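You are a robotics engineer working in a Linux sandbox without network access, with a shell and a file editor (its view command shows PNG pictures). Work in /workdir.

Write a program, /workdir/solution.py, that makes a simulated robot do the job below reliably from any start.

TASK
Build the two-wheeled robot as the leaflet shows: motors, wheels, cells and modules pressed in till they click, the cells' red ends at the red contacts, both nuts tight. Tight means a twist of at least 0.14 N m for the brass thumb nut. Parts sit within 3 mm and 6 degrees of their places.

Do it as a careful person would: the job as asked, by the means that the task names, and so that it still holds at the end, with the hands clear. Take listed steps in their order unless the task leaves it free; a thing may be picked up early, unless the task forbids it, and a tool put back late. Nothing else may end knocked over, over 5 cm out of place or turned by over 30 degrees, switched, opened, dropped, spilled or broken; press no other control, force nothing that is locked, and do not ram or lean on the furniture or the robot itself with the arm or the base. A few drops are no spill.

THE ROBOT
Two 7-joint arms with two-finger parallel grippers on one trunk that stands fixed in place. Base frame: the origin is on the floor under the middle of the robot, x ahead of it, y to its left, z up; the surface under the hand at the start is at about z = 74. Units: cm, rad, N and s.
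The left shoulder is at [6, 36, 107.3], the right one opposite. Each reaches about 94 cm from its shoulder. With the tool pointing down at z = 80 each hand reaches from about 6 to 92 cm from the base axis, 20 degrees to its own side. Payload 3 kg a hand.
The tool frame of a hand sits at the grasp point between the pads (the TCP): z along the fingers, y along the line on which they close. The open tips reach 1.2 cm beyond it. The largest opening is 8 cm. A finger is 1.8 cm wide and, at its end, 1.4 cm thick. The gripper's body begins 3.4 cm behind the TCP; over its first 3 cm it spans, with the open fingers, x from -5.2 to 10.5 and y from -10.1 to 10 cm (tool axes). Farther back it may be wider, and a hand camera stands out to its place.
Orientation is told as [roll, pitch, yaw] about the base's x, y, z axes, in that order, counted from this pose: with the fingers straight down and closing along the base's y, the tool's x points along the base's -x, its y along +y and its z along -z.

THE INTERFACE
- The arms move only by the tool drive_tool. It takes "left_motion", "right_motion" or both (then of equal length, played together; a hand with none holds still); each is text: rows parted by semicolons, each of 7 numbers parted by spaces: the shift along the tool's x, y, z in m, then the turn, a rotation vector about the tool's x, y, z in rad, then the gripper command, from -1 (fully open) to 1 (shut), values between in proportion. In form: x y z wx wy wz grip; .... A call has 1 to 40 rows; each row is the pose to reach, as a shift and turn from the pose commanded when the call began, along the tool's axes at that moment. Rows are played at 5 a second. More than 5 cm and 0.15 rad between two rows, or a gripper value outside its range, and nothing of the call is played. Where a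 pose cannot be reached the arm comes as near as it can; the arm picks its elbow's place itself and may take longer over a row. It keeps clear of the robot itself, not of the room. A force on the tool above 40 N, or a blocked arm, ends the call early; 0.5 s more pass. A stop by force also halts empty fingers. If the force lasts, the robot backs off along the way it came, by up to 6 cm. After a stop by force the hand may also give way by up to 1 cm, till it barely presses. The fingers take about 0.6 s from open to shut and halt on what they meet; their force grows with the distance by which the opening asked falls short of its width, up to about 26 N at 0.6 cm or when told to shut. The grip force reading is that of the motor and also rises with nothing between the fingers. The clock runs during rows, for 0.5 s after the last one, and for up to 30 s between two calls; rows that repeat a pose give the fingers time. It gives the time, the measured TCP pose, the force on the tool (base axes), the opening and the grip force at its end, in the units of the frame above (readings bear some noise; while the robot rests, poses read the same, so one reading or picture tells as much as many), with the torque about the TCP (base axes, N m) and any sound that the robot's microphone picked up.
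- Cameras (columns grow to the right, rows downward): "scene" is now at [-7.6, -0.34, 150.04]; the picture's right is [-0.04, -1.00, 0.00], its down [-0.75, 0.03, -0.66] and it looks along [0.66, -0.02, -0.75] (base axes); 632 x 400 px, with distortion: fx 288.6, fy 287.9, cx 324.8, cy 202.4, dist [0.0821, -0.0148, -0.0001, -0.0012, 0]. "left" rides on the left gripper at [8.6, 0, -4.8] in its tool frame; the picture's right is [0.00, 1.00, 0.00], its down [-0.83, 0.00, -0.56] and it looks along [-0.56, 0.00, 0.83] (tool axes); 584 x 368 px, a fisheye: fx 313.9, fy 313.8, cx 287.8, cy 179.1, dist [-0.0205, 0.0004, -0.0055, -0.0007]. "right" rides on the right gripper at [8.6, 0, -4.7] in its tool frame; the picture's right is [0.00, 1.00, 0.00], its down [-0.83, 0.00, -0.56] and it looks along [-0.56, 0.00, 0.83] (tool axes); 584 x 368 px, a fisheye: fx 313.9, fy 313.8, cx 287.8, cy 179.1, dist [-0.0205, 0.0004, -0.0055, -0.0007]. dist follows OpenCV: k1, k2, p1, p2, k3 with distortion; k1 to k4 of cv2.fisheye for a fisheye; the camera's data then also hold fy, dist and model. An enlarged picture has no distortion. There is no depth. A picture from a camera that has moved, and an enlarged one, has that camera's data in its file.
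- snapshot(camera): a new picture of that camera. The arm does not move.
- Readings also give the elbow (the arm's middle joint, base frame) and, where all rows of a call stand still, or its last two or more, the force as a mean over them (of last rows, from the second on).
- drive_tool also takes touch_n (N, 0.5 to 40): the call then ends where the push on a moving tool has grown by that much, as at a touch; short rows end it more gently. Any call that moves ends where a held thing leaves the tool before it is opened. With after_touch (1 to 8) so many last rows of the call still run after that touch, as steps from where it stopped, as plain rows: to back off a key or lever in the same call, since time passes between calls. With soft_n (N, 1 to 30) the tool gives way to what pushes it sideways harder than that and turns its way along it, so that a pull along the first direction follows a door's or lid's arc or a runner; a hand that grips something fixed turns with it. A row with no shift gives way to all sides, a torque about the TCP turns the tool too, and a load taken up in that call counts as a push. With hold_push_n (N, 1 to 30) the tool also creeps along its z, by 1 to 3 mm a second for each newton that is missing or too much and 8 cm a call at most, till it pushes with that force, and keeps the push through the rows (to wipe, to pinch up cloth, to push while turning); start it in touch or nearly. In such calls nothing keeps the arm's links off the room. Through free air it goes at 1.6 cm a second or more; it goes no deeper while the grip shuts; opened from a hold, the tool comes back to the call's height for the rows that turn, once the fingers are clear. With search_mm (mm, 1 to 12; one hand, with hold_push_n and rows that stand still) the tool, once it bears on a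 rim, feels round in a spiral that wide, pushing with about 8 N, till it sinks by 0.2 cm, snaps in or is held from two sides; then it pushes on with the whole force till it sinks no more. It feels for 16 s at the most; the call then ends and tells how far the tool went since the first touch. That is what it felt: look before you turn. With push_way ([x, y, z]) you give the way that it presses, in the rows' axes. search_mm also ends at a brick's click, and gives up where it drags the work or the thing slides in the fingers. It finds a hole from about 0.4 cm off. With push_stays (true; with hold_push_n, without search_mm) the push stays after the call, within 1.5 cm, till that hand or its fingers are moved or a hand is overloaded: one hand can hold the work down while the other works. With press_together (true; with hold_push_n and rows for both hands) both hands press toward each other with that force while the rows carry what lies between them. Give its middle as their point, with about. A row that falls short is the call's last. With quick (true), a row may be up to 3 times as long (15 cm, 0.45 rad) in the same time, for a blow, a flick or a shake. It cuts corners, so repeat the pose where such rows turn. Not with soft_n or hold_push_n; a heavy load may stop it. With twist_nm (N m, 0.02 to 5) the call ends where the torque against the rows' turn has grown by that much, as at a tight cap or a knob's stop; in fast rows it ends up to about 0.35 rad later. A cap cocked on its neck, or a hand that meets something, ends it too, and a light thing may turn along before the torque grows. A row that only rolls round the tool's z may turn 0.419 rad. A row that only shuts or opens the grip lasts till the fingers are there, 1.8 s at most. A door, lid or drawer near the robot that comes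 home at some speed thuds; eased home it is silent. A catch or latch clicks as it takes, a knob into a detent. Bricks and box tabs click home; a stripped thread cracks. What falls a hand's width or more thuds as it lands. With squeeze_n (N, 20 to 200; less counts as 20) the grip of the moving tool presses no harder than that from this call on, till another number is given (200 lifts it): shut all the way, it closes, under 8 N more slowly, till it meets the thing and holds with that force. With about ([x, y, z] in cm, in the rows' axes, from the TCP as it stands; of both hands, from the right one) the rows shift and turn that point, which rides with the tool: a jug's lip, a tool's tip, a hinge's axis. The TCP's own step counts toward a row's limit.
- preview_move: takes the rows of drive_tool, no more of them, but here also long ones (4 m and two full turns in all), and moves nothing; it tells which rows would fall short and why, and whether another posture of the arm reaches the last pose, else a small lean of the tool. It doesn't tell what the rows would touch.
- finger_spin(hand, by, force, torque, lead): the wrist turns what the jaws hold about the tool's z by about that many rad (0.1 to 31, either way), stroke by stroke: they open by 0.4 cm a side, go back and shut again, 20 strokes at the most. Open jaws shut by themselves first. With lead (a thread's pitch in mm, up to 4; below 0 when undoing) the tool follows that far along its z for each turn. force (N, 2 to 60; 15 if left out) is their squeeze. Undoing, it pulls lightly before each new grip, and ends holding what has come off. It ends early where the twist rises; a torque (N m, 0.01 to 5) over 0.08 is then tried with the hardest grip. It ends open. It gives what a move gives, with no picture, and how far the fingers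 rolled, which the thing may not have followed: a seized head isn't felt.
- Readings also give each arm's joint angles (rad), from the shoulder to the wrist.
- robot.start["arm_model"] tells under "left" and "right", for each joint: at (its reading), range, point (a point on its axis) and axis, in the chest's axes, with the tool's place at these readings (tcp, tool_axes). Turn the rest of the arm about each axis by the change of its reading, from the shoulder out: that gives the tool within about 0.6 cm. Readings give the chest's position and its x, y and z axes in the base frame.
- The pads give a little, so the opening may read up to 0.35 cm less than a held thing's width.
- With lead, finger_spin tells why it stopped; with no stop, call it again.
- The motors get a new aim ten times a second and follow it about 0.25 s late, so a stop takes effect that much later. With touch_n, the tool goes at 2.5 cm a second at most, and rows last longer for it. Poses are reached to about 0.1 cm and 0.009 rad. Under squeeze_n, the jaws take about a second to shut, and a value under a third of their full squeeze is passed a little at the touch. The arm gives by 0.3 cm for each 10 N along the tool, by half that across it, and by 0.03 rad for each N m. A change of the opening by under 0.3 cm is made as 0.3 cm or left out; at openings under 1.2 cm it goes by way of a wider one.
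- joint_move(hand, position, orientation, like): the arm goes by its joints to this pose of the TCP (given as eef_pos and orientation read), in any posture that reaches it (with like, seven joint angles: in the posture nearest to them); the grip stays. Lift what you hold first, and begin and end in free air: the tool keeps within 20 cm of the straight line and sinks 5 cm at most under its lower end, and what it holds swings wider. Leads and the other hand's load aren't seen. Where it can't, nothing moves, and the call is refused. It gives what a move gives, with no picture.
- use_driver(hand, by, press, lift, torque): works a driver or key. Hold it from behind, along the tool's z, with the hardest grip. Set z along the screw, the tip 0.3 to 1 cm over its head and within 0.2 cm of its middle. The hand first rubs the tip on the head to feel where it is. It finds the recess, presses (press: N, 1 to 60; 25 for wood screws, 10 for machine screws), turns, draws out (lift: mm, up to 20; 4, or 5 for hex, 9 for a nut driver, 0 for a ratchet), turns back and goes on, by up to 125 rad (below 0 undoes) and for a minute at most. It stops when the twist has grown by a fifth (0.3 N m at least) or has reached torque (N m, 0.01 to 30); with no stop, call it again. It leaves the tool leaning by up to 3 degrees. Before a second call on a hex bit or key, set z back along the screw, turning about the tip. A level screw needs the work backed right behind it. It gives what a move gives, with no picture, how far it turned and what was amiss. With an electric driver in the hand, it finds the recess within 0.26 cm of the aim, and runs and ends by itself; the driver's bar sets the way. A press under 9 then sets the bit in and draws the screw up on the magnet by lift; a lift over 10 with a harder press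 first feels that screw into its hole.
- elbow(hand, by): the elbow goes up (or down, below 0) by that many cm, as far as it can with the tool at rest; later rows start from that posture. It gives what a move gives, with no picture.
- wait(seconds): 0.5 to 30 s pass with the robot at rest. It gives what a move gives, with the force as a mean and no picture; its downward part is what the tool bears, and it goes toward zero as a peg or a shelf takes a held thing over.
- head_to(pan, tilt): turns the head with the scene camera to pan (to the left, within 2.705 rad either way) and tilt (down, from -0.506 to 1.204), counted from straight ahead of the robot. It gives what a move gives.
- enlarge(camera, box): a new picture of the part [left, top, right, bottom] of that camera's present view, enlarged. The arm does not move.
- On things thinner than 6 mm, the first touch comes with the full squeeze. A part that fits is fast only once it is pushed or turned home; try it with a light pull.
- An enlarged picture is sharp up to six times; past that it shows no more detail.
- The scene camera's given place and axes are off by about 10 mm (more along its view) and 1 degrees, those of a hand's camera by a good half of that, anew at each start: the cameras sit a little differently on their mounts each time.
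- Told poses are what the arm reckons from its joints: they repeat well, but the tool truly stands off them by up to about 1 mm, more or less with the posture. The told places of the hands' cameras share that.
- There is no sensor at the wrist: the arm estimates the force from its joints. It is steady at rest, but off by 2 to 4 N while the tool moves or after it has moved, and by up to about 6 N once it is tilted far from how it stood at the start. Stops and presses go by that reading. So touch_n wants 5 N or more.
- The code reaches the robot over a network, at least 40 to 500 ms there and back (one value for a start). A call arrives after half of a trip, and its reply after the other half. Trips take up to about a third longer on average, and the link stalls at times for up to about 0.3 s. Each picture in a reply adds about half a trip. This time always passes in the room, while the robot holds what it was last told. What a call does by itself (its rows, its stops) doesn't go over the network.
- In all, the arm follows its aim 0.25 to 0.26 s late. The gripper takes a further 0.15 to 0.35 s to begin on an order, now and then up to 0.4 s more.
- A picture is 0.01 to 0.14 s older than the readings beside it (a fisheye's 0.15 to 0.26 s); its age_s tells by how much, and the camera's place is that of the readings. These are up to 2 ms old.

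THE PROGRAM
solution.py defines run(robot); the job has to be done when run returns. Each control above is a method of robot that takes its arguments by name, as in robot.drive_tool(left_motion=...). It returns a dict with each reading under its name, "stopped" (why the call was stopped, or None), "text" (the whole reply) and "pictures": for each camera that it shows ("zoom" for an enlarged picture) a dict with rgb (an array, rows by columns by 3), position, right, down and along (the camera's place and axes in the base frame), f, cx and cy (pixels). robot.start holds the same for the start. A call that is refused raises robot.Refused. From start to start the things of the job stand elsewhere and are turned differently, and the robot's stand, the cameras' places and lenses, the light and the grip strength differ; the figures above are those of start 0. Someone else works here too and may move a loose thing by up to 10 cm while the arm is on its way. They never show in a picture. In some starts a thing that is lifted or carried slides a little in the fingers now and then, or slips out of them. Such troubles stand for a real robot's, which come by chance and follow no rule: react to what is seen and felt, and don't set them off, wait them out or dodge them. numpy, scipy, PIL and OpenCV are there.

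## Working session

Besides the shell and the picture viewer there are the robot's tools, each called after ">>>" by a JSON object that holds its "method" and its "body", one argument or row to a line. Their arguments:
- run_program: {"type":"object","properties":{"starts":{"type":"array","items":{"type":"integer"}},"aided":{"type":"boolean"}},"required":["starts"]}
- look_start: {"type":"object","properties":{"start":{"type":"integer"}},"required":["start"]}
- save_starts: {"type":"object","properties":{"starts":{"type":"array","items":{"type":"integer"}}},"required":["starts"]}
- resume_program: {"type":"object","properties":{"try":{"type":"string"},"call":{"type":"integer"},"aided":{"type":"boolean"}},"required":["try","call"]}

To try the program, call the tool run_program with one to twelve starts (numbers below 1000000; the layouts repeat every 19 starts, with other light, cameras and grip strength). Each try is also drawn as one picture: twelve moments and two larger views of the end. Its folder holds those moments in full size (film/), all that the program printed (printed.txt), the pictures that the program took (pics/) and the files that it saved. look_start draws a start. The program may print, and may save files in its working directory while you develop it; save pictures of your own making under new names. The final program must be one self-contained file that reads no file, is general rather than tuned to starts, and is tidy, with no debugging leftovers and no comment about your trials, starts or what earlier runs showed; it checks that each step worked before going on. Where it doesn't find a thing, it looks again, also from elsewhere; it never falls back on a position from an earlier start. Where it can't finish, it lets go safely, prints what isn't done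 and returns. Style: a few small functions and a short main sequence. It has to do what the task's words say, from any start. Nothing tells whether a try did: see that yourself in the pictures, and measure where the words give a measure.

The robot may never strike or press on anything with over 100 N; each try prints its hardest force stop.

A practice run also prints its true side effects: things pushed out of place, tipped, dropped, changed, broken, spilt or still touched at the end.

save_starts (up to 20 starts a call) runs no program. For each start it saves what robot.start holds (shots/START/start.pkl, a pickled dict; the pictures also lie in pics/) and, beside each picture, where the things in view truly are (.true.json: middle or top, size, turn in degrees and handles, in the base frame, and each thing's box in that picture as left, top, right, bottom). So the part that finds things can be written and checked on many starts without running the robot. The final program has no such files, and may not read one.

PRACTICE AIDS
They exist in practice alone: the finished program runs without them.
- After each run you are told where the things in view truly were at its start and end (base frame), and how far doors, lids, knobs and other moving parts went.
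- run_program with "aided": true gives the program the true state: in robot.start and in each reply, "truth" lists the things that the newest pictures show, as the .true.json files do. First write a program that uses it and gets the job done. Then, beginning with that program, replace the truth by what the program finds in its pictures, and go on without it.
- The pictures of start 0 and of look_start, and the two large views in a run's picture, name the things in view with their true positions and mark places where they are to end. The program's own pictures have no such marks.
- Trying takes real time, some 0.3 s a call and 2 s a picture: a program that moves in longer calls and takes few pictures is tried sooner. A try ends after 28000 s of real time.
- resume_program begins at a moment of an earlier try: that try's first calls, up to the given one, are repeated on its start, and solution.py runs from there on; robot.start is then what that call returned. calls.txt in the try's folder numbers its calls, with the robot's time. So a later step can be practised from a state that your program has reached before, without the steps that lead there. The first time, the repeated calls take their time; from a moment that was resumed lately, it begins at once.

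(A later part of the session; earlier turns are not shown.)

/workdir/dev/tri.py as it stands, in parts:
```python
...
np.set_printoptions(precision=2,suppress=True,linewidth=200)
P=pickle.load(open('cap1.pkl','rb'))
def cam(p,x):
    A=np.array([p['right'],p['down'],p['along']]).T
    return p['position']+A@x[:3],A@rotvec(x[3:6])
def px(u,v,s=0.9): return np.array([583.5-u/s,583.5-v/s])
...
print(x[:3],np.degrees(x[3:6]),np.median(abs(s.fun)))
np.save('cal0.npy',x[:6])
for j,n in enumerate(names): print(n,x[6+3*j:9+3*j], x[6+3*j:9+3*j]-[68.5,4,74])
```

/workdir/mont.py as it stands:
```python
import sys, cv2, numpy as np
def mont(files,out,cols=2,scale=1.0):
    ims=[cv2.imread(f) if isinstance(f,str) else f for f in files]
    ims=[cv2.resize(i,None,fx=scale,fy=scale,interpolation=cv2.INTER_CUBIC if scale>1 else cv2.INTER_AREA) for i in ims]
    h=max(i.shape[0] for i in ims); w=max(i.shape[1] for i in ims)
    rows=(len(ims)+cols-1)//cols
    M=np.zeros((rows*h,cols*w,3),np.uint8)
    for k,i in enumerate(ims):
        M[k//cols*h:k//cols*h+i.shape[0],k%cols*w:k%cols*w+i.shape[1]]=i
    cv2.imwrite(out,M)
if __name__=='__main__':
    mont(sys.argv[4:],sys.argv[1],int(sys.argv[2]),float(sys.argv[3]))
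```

View /workdir/v/a.png

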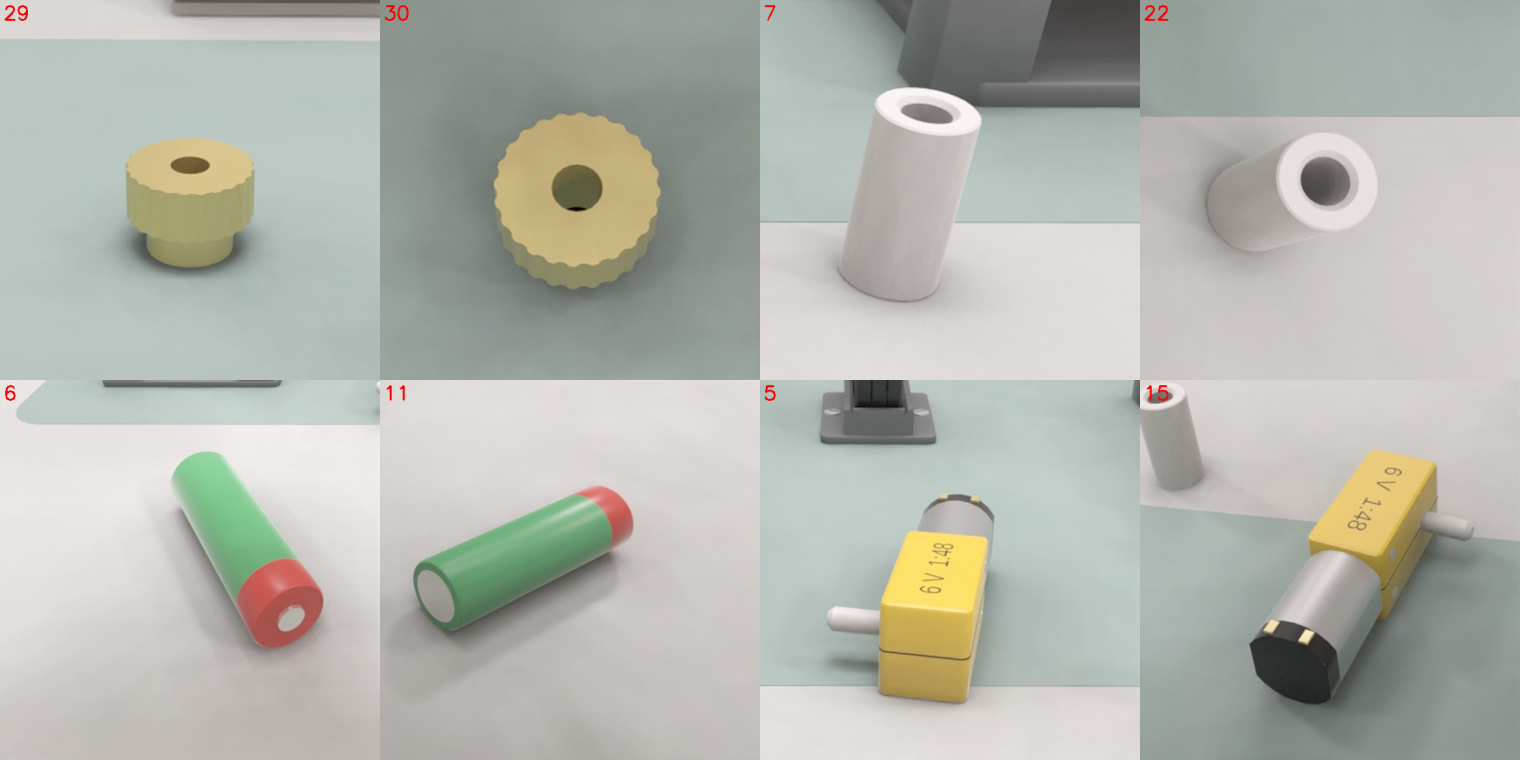

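```bash
cd /workdir
cat > dev/vis.py <<'E'
import cv2
import numpy as np
from scipy.spatial import ConvexHull
from scipy.spatial.transform import Rotation as Rot

# ---------------------------------------------------------------- poses

def pose(at=(0, 0, 0), turn=(0, 0, 0)):
    """A 4 x 4 pose from a place and a rotation vector or matrix."""
    T = np.eye(4)
    T[:3, :3] = turn if np.ndim(turn) == 2 else Rot.from_rotvec(turn).as_matrix()
    T[:3, 3] = at
    return T


def inv(T):
    return pose(-T[:3, :3].T @ T[:3, 3], T[:3, :3].T)


def carry(T, points):
    return np.asarray(points) @ T[:3, :3].T + T[:3, 3]


def turn_of(T):
    return Rot.from_matrix(T[:3, :3]).as_rotvec()


def nudged(T, step):
    """T shifted and turned about its own origin, in base axes."""
    return pose(T[:3, 3] + step[:3], Rot.from_rotvec(step[3:]).as_matrix() @ T[:3, :3])


def offset(A, B):
    """The step that nudges A onto B."""
    return np.r_[B[:3, 3] - A[:3, 3], turn_of(B @ inv(A))]


def yaw_of(T):
    return np.arctan2(T[1, 0], T[0, 0])


def unit(v):
    return v / (np.linalg.norm(v, axis=-1, keepdims=True) + 1e-12)


# ---------------------------------------------------------------- shapes

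PAINT = {
    "alu": (1.0, 1.0, 1.03), "steel": (0.9, 0.9, 0.9), "white": (1.1, 1.1, 1.1), "black": (0.16, 0.16, 0.16),
    "jig": (0.33, 0.33, 0.36), "bore": (0.42, 0.42, 0.42), "grey": (0.45, 0.45, 0.5), "yellow": (1.15, 0.9, 0.12),
    "blue": (0.22, 0.42, 0.95), "navy": (0.13, 0.25, 0.65), "red": (0.95, 0.17, 0.15), "green": (0.25, 0.75, 0.33),
    "board": (0.15, 0.58, 0.28), "gold": (1.0, 0.85, 0.5), "brass": (0.85, 0.72, 0.35), "tarnish": (0.35, 0.3, 0.12),
    "purple": (0.55, 0.22, 0.8), "edge": (0.65, 0.62, 0.5), "mat": (0.62, 0.75, 0.72), "table": (1.0, 1.0, 1.0),
    "hub": (0.85, 0.85, 0.82),
}
PAINTS = list(PAINT)
UNKNOWN = -1


def slab(paint, xs, ys, zs, corner=0.0):
    """A box with rounded upright corners; a single height gives a printed patch."""
    zs = (zs, zs + 0.003) if np.isscalar(zs) else zs
    (x0, x1), (y0, y1) = sorted(xs), sorted(ys)
    angles = np.linspace(0, np.pi / 2, 4 if corner else 1)
    ring = [(x + sx * corner * (np.cos(a) - 1), y + sy * corner * (np.sin(a) - 1))
            for sx, x in ((-1, x0), (1, x1)) for sy, y in ((-1, y0), (1, y1)) for a in angles]
    return paint, np.array([(x, y, z) for x, y in ring for z in zs], float)


def turned(paint, axis, at, *profile, sides=24):
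    """A round solid about an axis through `at`, from (height, radius) pairs."""
    if len(profile) == 1:
        profile = ((profile[0][0] - 0.003, profile[0][1]), (profile[0][0] + 0.003, profile[0][1]))
    a = np.arange(sides) * 2 * np.pi / sides
    rings = np.concatenate([np.c_[np.full(sides, h), r * np.cos(a), r * np.sin(a)] for h, r in profile])
    return paint, np.roll(rings, axis, axis=1) + at


def wall(paint, axis, run, inner, outer, height, bevel=0.0):
    """An upright wall along x or y with a lead-in at its inner top edge."""
    lip = inner + bevel * np.sign(outer - inner)
    section = [(inner, 0), (outer, 0), (outer, height), (lip, height), (inner, height - 1.7 * bevel)]
    return paint, np.array([((t, s, z), (s, t, z))[axis] for t in run for s, z in section], float)


def pocket(paint, x, y, half_x, half_y, thick, height, bevel=0.0):
    return [solid for s in (-1, 1) for solid in (
        wall(paint, 0, (x - half_x - thick, x + half_x + thick), y + s * half_y, y + s * (half_y + thick), height, bevel),
        wall(paint, 1, (y - half_y - thick, y + half_y + thick), x + s * half_x, x + s * (half_x + thick), height, bevel))]


def span(middle, size):
    return middle - size / 2, middle + size / 2


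class Shape:
    """A thing made of painted convex solids."""

    def __init__(self, *solids):
        self.solids = solids
        self.paint = np.array([PAINTS.index(paint) for paint, _ in solids])
        self.points = np.concatenate([points for _, points in solids])
        planes, ends, faces, owner, first = [], [], [], [], 0
        for k, (_, points) in enumerate(solids):
            hull = ConvexHull(points)
            planes.append(hull.equations[np.unique(hull.equations.round(5) + 0.0, axis=0, return_index=True)[1]])
            for i, corner in np.argwhere(hull.neighbors > np.arange(len(hull.neighbors))[:, None]):
                pair = hull.equations[[i, hull.neighbors[i, corner]]]
                if pair[0, :3] @ pair[1, :3] < 0.99999:
                    ends.append(np.delete(hull.simplices[i], corner) + first)
                    faces.append(pair)
                    owner.append(k)
            first += len(points)
        self.first_plane = np.cumsum([0] + [len(p) for p in planes[:-1]])
        self.planes = np.concatenate(planes).astype(np.float32)
        self.ends, self.faces, self.owner = np.array(ends), np.array(faces), np.array(owner)
        self.low, self.high = self.points.min(0), self.points.max(0)
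        self.middle, self.radius = (self.low + self.high) / 2, np.linalg.norm(self.high - self.low) / 2

    def cast(self, T, eye, rays):
        """Distance to the first solid on each ray (inf for none), and that solid's paint."""
        depth, paint = np.full(len(rays), np.inf), np.full(len(rays), UNKNOWN)
        eye, rays = carry(inv(T), eye), rays @ T[:3, :3]
        near = np.linalg.norm(np.cross(self.middle - eye, rays), axis=1) < self.radius
        if near.any():
            slope = rays[near].astype(np.float32) @ self.planes[:, :3].T
            slope[slope == 0] = 1e-9
            t = -(self.planes @ np.append(eye, 1)).astype(np.float32) / slope
            enter = np.maximum.reduceat(np.where(slope < 0, t, -np.inf), self.first_plane, axis=1)
            leave = np.minimum.reduceat(np.where(slope > 0, t, np.inf), self.first_plane, axis=1)
            enter[(enter > leave) | (enter < 0)] = np.inf
            depth[near] = enter.min(1)
            paint[near] = self.paint[enter.argmin(1)]
        return depth, np.where(np.isfinite(depth), paint, UNKNOWN)


def cast(things, eye, rays):
    depth, paint = np.full(len(rays), np.inf), np.full(len(rays), UNKNOWN)
    for shape, T in things:
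        d, p = shape.cast(T, eye, rays)
        paint, depth = np.where(d < depth, p, paint), np.minimum(d, depth)
    return depth, paint


# ---------------------------------------------------------------- pictures

def tint(rgb):
    """Log brightness and two colour coordinates of white-balanced values."""
    r, g, b = np.moveaxis(np.asarray(rgb, np.float32), -1, 0)
    level = (r + g + b) / 3 + 0.15
    return np.stack([np.log(level), (r - g) / level, (r + g - 2 * b) / (1.73 * level)], -1)


TINTS = tint(list(PAINT.values()))
SPREADS = np.array([(0.35, s, s) for s in 0.06 + 0.22 * np.linalg.norm(TINTS[:, 1:], axis=1)], np.float32)


def likeness(tints, paint):
    """From 0 to 1: how well colours suit a paint."""
    return np.exp(-0.5 * (((tints - TINTS[paint]) / SPREADS[paint]) ** 2).sum(-1))


class View:
    """An undistorted, white-balanced picture with its camera's pose."""

    def __init__(self, picture, T, white):
        self.rgb = (picture["rgb"] / white).astype(np.float32)
        self.T, self.f, self.centre = T, picture["f"], np.array([picture["cx"], picture["cy"]])
        self.size = np.array(self.rgb.shape[1::-1])

    @property
    def eye(self):
        return self.T[:3, 3]

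    def project(self, points):
        c = (np.asarray(points) - self.eye) @ self.T[:3, :3]
        return self.f * c[..., :2] / np.maximum(c[..., 2:], 0.1) + self.centre

    def rays(self, pixels):
        flat = (np.asarray(pixels) - self.centre) / self.f
        return unit(np.concatenate([flat, np.ones_like(flat[..., :1])], -1) @ self.T[:3, :3].T)

    def shows(self, pixels, margin=3):
        return ((pixels > margin) & (pixels < self.size - 1 - margin)).all(-1)

    def colours(self, pixels, blur=0.7):
        grid = np.asarray(pixels, np.float32)
        return cv2.remap(cv2.GaussianBlur(self.rgb, (0, 0), blur), grid, None, cv2.INTER_LINEAR,
                         borderMode=cv2.BORDER_REPLICATE)


def outline(view, shape, T, others, count):
    """Points of the shape's visible paint borders: place, direction and the paints on either side."""
    facing = shape.faces @ np.append(carry(inv(T), view.eye), 1) > 0
    edges = np.flatnonzero(facing[:, 0] != facing[:, 1])
    a, b = (carry(T, shape.points[shape.ends[edges, k]]) for k in (0, 1))
    pa, pb = view.project(a), view.project(b)
    lengths = np.linalg.norm(pb - pa, axis=1)
    marks = np.arange(1.0, lengths.sum(), max(3.0, lengths.sum() / count))
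    k = np.searchsorted(np.cumsum(lengths), marks)
    share = 1 - (np.cumsum(lengths)[k] - marks) / lengths[k]
    places = a[k] + share[:, None] * (b - a)[k]
    pixels, normals = view.project(places), unit(pb - pa)[k, ::-1] * (1, -1)
    distance = np.linalg.norm(places - view.eye, axis=1)
    own, keep = shape.paint[shape.owner[edges[k]]], view.shows(pixels)
    sides = []
    for gap in (-0.3, 0.3, -2.0, 2.0):
        depth, paint = cast([(shape, T), *others], view.eye, view.rays(pixels + gap * normals))
        sides.append(paint)
        if abs(gap) < 1:
            keep &= depth > distance - 0.12 - 8 * distance / view.f
    keep &= (sides[0] != sides[1]) & ((sides[0] == own) | (sides[1] == own))
    keep &= (sides[0] == sides[2]) & (sides[1] == sides[3])
    keep &= (np.minimum(*sides[:2]) == UNKNOWN) | (np.abs(TINTS[sides[0]] - TINTS[sides[1]]).max(1) > 0.2)
    return dict(places=carry(inv(T), places)[keep], normals=normals[keep], paints=np.c_[sides[0], sides[1]][keep],
                edge=edges[k][keep], share=share[keep])


def find_edges(view, T, marks, reach):
    """Colour steps across each outline point: their offsets in pixels and how well they suit its paints."""
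    step = max(0.8, reach / 10)
    along = np.arange(-13, 14) * step
    pixels = view.project(carry(T, marks["places"]))
    profile = view.colours(pixels[:, None] + along[:, None] * marks["normals"][:, None], 0.5 + 0.4 * step)
    level = np.sqrt(profile.mean(-1) + 0.1)[:, 1:-1]
    slope = np.linalg.norm(profile[:, 2:] - profile[:, :-2], axis=-1)
    before, here, after = slope[:, 1:-3], slope[:, 2:-2], slope[:, 3:-1]
    offsets = along[3:-3] + step * np.clip(0.5 * (before - after) / np.minimum(before - 2 * here + after, -1e-6), -1, 1)
    score = (here >= before) * (here > after) * np.tanh((here / level[:, 2:-2] / 0.09) ** 2)
    tints = tint(profile)
    for paint, colours in zip(marks["paints"].T, (tints[:, :-6], tints[:, 6:])):
        score *= np.where(paint[:, None] == UNKNOWN, 0.8, 0.2 + 0.8 * np.sqrt(likeness(colours, paint[:, None])))
    jump = TINTS[marks["paints"][:, 1]] - TINTS[marks["paints"][:, 0]]
    wrong_way = np.einsum("nkc,nc->nk", tints[:, 5:-1] - tints[:, 1:-5], jump) < 0
    score[wrong_way & (marks["paints"].min(1) != UNKNOWN)[:, None]] *= 0.05
    return (pixels * marks["normals"]).sum(1)[:, None] + offsets, score


def edge_terms(view, T, marks, found, blur):
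    """Each outline point's miss in pixels, its weight and its change with a step of the pose."""
    places = carry(T, marks["places"])
    misses = found[0] - (view.project(places) * marks["normals"]).sum(1)[:, None]
    votes = found[1] * np.exp(-0.5 * (misses / blur) ** 2)
    total = votes.sum(1)
    c = (places - view.eye) @ view.T[:3, :3]
    pull = np.c_[marks["normals"], -(marks["normals"] * c[:, :2]).sum(1) / c[:, 2]] * view.f / c[:, 2:] @ view.T[:3, :3].T
    change = np.c_[pull, np.cross(places - T[:3, 3], pull)]
    return (votes * misses).sum(1) / (total + 1e-9), total / (total + 0.15), change


def fit(shape, guess, views, slack, reach=0.4, others=(), axes=np.eye(3), count=900):
    """Refine a pose until the shape's outline lies on the pictures' edges.

    slack says how far the guess may be off along and about the given axes.
    Returns the pose, the share of the outline that was seen, and how firmly each direction is fixed.
    """
    frame = np.kron(np.eye(2), axes)
    prior = frame @ np.diag(1 / np.square(slack)) @ frame.T
    T, seen, firmness = guess, 0.0, prior
    for width in (reach, reach, reach / 2, reach / 4, reach / 10, 0):
        sights = []
        for view in views:
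            marks = outline(view, shape, T, others, count)
            pixels = max(5.0, width * view.f / np.linalg.norm(T[:3, 3] - view.eye))
            if len(marks["places"]) > 10:
                sights.append((view, marks, find_edges(view, T, marks, pixels), pixels))
        if not sights:
            return T, 0.0, prior
        for share in (0.6, 0.4, 0.3, 0.2):
            firmness, push, weights = prior.copy(), prior @ offset(T, guess), []
            for view, marks, found, pixels in sights:
                miss, weight, change = edge_terms(view, T, marks, found, share * pixels)
                weights.append(weight)
                weight = weight * min(1.0, 60 / len(weight)) / (0.2 * pixels) ** 2
                firmness += change.T @ (weight[:, None] * change)
                push += change.T @ (weight * miss)
            T, seen = nudged(T, 1.3 * np.linalg.solve(firmness, push)), np.concatenate(weights).mean()
    return T, seen, firmness
E
cat > dev/devfit.py <<'E'
import pickle,sys
from vis import *
np.set_printoptions(precision=3,suppress=True,linewidth=200)
sys.path.insert(0,'/workdir')
from mont import mont
def told(p): return pose(p['position'],np.linalg.svd(np.array([p['right'],p['down'],p['along']]).T)[0]@np.linalg.svd(np.array([p['right'],p['down'],p['along']]).T)[2])
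def mkview(p,cal,white): return View(p,told(p)@pose(cal[:3],cal[3:]),white)
def overlay(v,things,others=(),crop=None,size=584,flip=True,gam=0.7):
    img=(255*np.clip(v.rgb/1.35,0,1)**gam).astype('uint8')[:,:,::-1].copy()
    lo,hi=np.zeros(2),v.size.astype(float)
    if crop:
        px=v.project(carry(things[0][1],things[0][0].points)); c=(px.min(0)+px.max(0))/2; h=(px.max(0)-px.min(0)).max()*0.5*crop
        lo,hi=c-h,c+h
    s=size/(hi-lo).max()
    img=cv2.warpAffine(img,np.array([[s,0,-s*lo[0]],[0,s,-s*lo[1]]]),(size,int(round((hi-lo)[1]*s))),flags=cv2.INTER_CUBIC)
    for k,(sh,T) in enumerate(things):
        m=outline(v,sh,T,list(others)+things[:k]+things[k+1:],1500)
        if len(m['places'])==0: continue
        f=find_edges(v,T,m,5); _,w,_=edge_terms(v,T,m,f,1.0)
        for p,ww in zip((v.project(carry(T,m['places']))-lo)*s,w):
            cv2.circle(img,(int(p[0]*16),int(p[1]*16)),12,(0,255,0) if ww>0.45 else (255,0,255),-1,cv2.LINE_AA,4)
    return img[::-1,::-1].copy() if flip else img
def parfit(fn,par,groups,fixed=(),vs=(0.05,0.002),ps=None,sched=(0.25,0.2,0.12,0.08,0.05,0.03,0,0),psig=0.15,others=()):
    """groups: list of [T, views, slack]; fits params, the poses, and a small correction for each view"""
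    names=[k for k in par if k not in fixed]; par=dict(par); par0=dict(par)
    views=[(g,v) for g,G in enumerate(groups) for v in G[1]]
    T0=[G[0].copy() for G in groups]; corr=np.zeros((len(views),6)); n=len(names); N=n+6*len(groups)+6*len(views)
    pts=lambda p: np.concatenate([s[1] for s in fn(**p)])
    for width in sched:
        sh=Shape(*fn(**par)); dV=np.array([(pts({**par,k:par[k]+1e-4})-sh.points)/1e-4 for k in names]).reshape(n,len(sh.points),3)
        S=[]
        for j,(g,v) in enumerate(views):
            T=nudged(groups[g][0],corr[j]); m=outline(v,sh,T,others,1500); px=max(5,width*v.f/np.linalg.norm(T[:3,3]-v.eye))
            S.append((m,find_edges(v,T,m,px),px) if len(m['places'])>5 else None)
        for share in (0.5,0.35,0.25,0.2):
            V=pts(par); H=np.zeros((N,N)); b=np.zeros(N); W=[]
            H[range(n),range(n)]=1/psig**2; b[:n]=[(par0[k]-par[k])/psig**2 for k in names]
            for g,G in enumerate(groups):
                i=np.arange(n+6*g,n+6*g+6); H[i,i]+=1/np.square(G[2]); b[i]+=offset(G[0],T0[g])/np.square(G[2])
            for j,(g,v) in enumerate(views):
                i=np.arange(6)+n+6*len(groups)+6*j; sg=np.repeat(vs,3); H[i,i]+=1/sg**2; b[i]-=corr[j]/sg**2
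                if S[j] is None: W.append(0); continue
                m,f,px=S[j]; e=sh.ends[m['edge']]; l=m['share'][:,None]
                m['places']=V[e[:,0]]*(1-l)+V[e[:,1]]*l; T=nudged(groups[g][0],corr[j])
                miss,w,ch=edge_terms(v,T,m,f,share*px); W.append(w.mean())
                J=np.zeros((len(w),N)); J[:,:n]=np.einsum('kni,ni->nk',dV[:,e[:,0]]*(1-l)+dV[:,e[:,1]]*l,ch[:,:3]@T[:3,:3]); J[:,n+6*g:n+6*g+6]=ch; J[:,i]=ch
                w=w*min(1,100/len(w))/(0.2*px)**2; H+=J.T@(w[:,None]*J); b+=J.T@(w*miss)
            d=np.linalg.solve(H,b)*1.2
            for k,x in zip(names,d): par[k]+=x
            for g,G in enumerate(groups): G[0]=nudged(G[0],d[n+6*g:n+6*g+6])
            corr+=d[n+6*len(groups):].reshape(-1,6)
    sd=np.sqrt(np.diag(np.linalg.inv(H)))
    print(', '.join(f'{k}={par[k]:.3f}'+('?' if sd[i]>0.03 else '') for i,k in enumerate(names)))
    print('seen',np.round(W,2)); 
    for G in groups: print('pose',G[0][:3,3],np.degrees(turn_of(G[0])))
    return par,[(v,nudged(groups[g][0],corr[j])) for j,(g,v) in enumerate(views)],corr
E
cat > dev/f_chassis.py <<'E'
from devfit import *
P1=pickle.load(open('cap1.pkl','rb')); cal=np.load('cal0.npy'); white=np.array([172,168,166.])
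def chassis(L=8,W=4.6,sx=-6.68,sy=3.4,ss=1.4,bx=-1.85,by=3.4,bhx=3.3,bhy=0.98,bt=0.2,bh=0.7,bb=0.1,px=0.98,c0=3.25,c1=6.25,ei=3.3,eo=3.5,eh=1.55,ew=1.2,eb=0.12,si=0.95,so=1.15,sh=1.0,sb=0.1,s0=2.0,f=-4.8,r=1.0,sr=0.3,st=3.8,pl=0.5,pw=0.35):
    S=[slab('alu',(-L,L),(-W,W),(-0.3,0),0.5)]
    for s,c,e in((1,'yellow','black'),(-1,'blue','red')):
        S+=[slab(c,span(sx,ss),span(s*sy,ss),0,0.3),*pocket('black',bx,s*by,bhx,bhy,bt,bh,bb)]
        S+=[slab('gold',span(px,pl),span(s*by+d,pw),0) for d in(-0.5,0.5)]
        for x in(c0,c1):
            S+=[wall(e,0,(x-ew,x+ew),s*ei,s*eo,eh,eb)]+[wall('black',1,(s*s0,s*ei),x+d*si,x+d*so,sh,sb) for d in(-1,1)]
    S+=[turned('steel',2,(x,0,0),(0,sr),(st-0.15,sr),(st,sr-0.12),sides=16) for x in(f,r)]
    return S
import inspect
defaults=lambda f:{k:v.default for k,v in inspect.signature(f).parameters.items()}
if __name__=='__main__':
    V=[mkview(P1[i],cal,white) for i in range(21)]
    G=[[pose((66.5,4,77.05)),V,(1,1,1,.002,.002,.002)]]
    par,R,corr=parfit(chassis,defaults(chassis),G,vs=(0.08,0.004),fixed=('f',))
    print(corr[::3])
    sh=Shape(*chassis(**par))
    mont([overlay(R[i][0],[(sh,R[i][1])],size=760) for i in (1,4,10,11)],'../v/a.png',2,1)
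E
cd dev; time python3 f_chassis.py
```

```text
L=7.822, W=4.599, sx=-6.587, sy=3.406, ss=1.408, bx=-1.780, by=3.406, bhx=3.295, bhy=0.993, bt=0.199, bh=0.698, bb=0.102, px=1.026, c0=3.327, c1=6.431, ei=3.309, eo=3.607, eh=1.506, ew=1.161, eb=0.162, si=0.963, so=1.161, sh=1.054, sb=0.105, s0=2.009, r=1.020, sr=0.291, st=3.788, pl=0.501, pw=0.301
seen [0.74 0.73 0.69 0.72 0.77 0.71 0.76 0.75 0.76 0.77 0.75 0.75 0.77 0.75 0.75 0.76 0.76 0.75 0.75 0.73 0.71]
pose [66.464  4.016 77.048] [-0.066 -0.08  -0.16 ]
[[-0.005  0.005  0.02  -0.001 -0.001  0.   ]
 [ 0.004 -0.006  0.001 -0.001 -0.002 -0.001]
 [ 0.023 -0.019 -0.032  0.001 -0.002 -0.001]
 [-0.005  0.017 -0.026  0.002  0.    -0.001]
 [ 0.008  0.038 -0.01   0.003  0.001 -0.002]
 [ 0.003 -0.016  0.004 -0.003  0.    -0.   ]
 [-0.012 -0.023  0.008 -0.001  0.001  0.001]]
real	0m10.532s
user	0m18.987s
sys	0m0.407s
```

View /workdir/v/a.png

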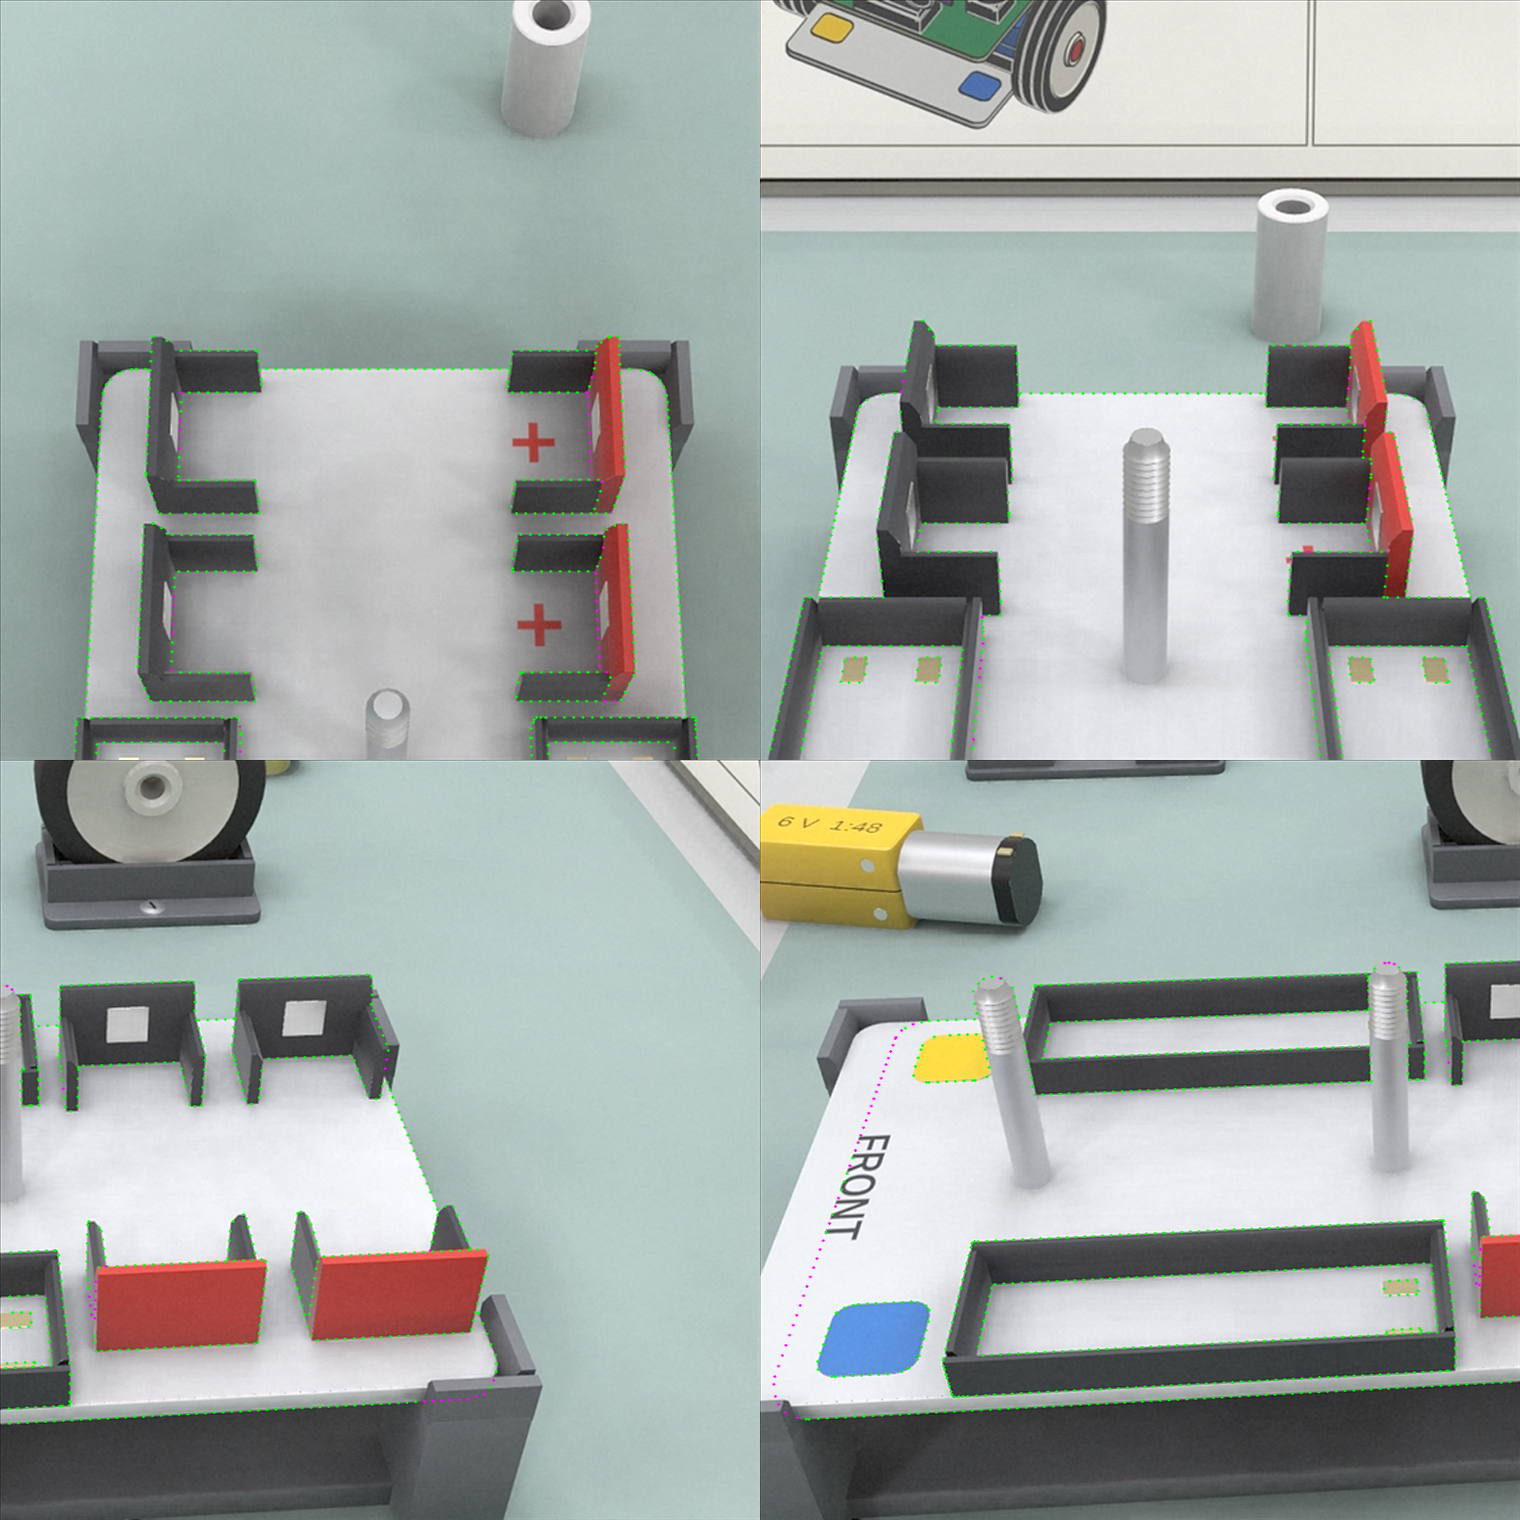

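```bash
cd /workdir/dev; cat >> vis.py <<'E'


def solve_mount(sights, mount_slack=(0.6, 0.01)):
    """How a camera really sits, from poses of one fixed, level thing fitted under its told poses."""
    def misses(x):
        thing = pose(x[6:9], (0, 0, x[9]))
        rows = [x[:6] / np.repeat(mount_slack, 3)]
        for told, relative, firmness in sights:
            spread = np.linalg.inv(firmness) + np.diag(np.repeat([0.03, 0.002], 3) ** 2)
            rows.append(np.linalg.solve(np.linalg.cholesky(spread), offset(told @ pose(x[:3], x[3:6]) @ relative, thing)))
        return np.concatenate(rows)
    from scipy.optimize import least_squares
    first = sights[0][0] @ sights[0][1]
    result = least_squares(misses, np.r_[np.zeros(6), first[:3, 3], yaw_of(first)], loss="soft_l1")
    x = result.x
    return pose(x[:3], x[3:6]), pose(x[6:9], (0, 0, x[9])), np.sqrt(np.mean(result.fun ** 2))
E
cat > f_cal.py <<'E'
from f_chassis import *
P2=pickle.load(open('cap2.pkl','rb'))
par=defaults(chassis); par.update(L=7.8,sx=-6.6,bx=-1.8,bhx=3.295,bhy=0.993,px=1.0,c0=3.3,c1=6.4,ei=3.305,eo=3.605,eh=1.5,ew=1.16,eb=0.16,si=0.96,so=1.16,sh=1.05,sr=0.29,pw=0.3)
S=chassis(**par); S[0]=slab('alu',(-8.6,7.8),(-4.6,4.6),(-0.3,0),0.5); sh=Shape(*S)
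import time
for P,idx,c0,nm in((P1,range(0,21,3),cal,'R'),(P2,range(4),np.zeros(6),'L')):
    sights=[]
    for i in idx:
        v=mkview(P[i],c0,white); t=time.time()
        T,seen,F=fit(sh,pose((66.5,4,77.05)),[v],(1,1,1,.02,.02,.02),reach=0.9)
        T,seen,F=fit(sh,T,[v],(1,1,1,.02,.02,.02),reach=0.2)
        print(i,T[:3,3],np.degrees(turn_of(T)),round(seen,2),np.sqrt(np.diag(np.linalg.inv(F)))*[1,1,1,57,57,57],round(time.time()-t,2))
        sights.append((told(P[i]),inv(v.T)@T,F))
    M,T,r=solve_mount(sights); print(M[:3,3],np.degrees(turn_of(M)),T[:3,3],np.degrees(yaw_of(T)),r)
    np.save(f'cal{nm}.npy',np.r_[M[:3,3],turn_of(M)])
def ortho(v,T,half,size=500):
    g=np.linspace(half,-half,size); X=np.stack([*np.meshgrid(g,g,indexing='ij'),np.zeros((size,size))],-1)
    img=(255*np.clip(v.colours(v.project(carry(T,X)),0.4)/1.35,0,1)**0.6).astype('uint8')[:,:,::-1].copy()
    st=1 if half>3.5 else 0.5
    for k in np.arange(-int(half),half,st):
        p=int(round((half-k)/2/half*(size-1))); o=img.copy(); o[p,:]=o[:,p]=(0,0,255) if k==0 else (255,255,0); img=cv2.addWeighted(img,0.6,o,0.4,0)
        if k==int(k): cv2.putText(img,f'{k:g}',(0,p),0,0.45,(0,0,255)); cv2.putText(img,f'{k:g}',(p,size-3),0,0.45,(0,0,255))
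    return img
cal=np.load('calR.npy'); Z=lambda x,y,z,yaw:pose((x,y,z),(0,0,np.radians(yaw)))
V=lambda i:mkview(P1[i],cal,white)
mont([ortho(V(45),Z(58.3,-24.6,74.96,29),1.6),ortho(V(44),Z(50.8,-21.5,74.96,104),3.1),ortho(V(46),Z(63.9,-21.7,74.96,0),1.6),
      ortho(V(29),Z(79.7,-10.7,75.4,-13),2.6),ortho(V(59),Z(47.5,-.9,76.2,79),3.6),ortho(V(22),pose((77.85,-19.6,75.26),(0,-0.122,0)),6.6)],'../v/a.png',3,1)
E
python3 f_cal.py
```

```text
0 [66.475  4.022 77.092] [-0.252 -0.226 -0.153] 0.77 [0.013 0.007 0.035 0.491 0.35  0.096] 0.24
3 [66.478  4.01  77.061] [-0.159 -0.2   -0.253] 0.78 [0.024 0.007 0.025 0.246 0.155 0.099] 0.21
6 [66.501  3.991 77.028] [ 0.082 -0.317 -0.223] 0.79 [0.012 0.015 0.033 0.291 0.268 0.115] 0.23
9 [66.48   4.025 77.029] [ 0.103 -0.104 -0.269] 0.79 [0.01  0.033 0.028 0.176 0.178 0.176] 0.22
12 [66.496  4.057 77.035] [ 0.302  0.057 -0.248] 0.79 [0.017 0.022 0.042 0.27  0.227 0.126] 0.22
15 [66.482  4.007 77.069] [-0.395 -0.064 -0.192] 0.79 [0.012 0.016 0.033 0.284 0.272 0.121] 0.22
18 [66.477  3.995 77.063] [-0.34   0.137 -0.138] 0.79 [0.011 0.012 0.035 0.366 0.321 0.112] 0.31
[ 0.22   0.293 -0.819] [-0.051 -0.214 -0.114] [66.485  4.012 77.037] -0.04444848664598894 0.38681092365210995
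0 [66.67   3.94  75.816] [0.303 0.085 0.185] 0.75 [0.013 0.007 0.034 0.431 0.293 0.098] 0.22
1 [66.423  3.07  76.092] [ 0.021 -0.235  0.381] 0.78 [0.01  0.031 0.027 0.167 0.173 0.17 ] 0.24
2 [65.954  3.591 75.878] [-0.359 -0.247  0.307] 0.78 [0.015 0.018 0.039 0.267 0.224 0.113] 0.27
3 [66.966  4.592 76.004] [0.195 0.217 0.282] 0.78 [0.019 0.026 0.035 0.218 0.201 0.13 ] 0.21
[ 0.181  0.265 -1.4  ] [-0.011 -0.288 -0.117] [66.395  3.992 77.19 ] 0.2045626032131005 0.5383963666546252
```

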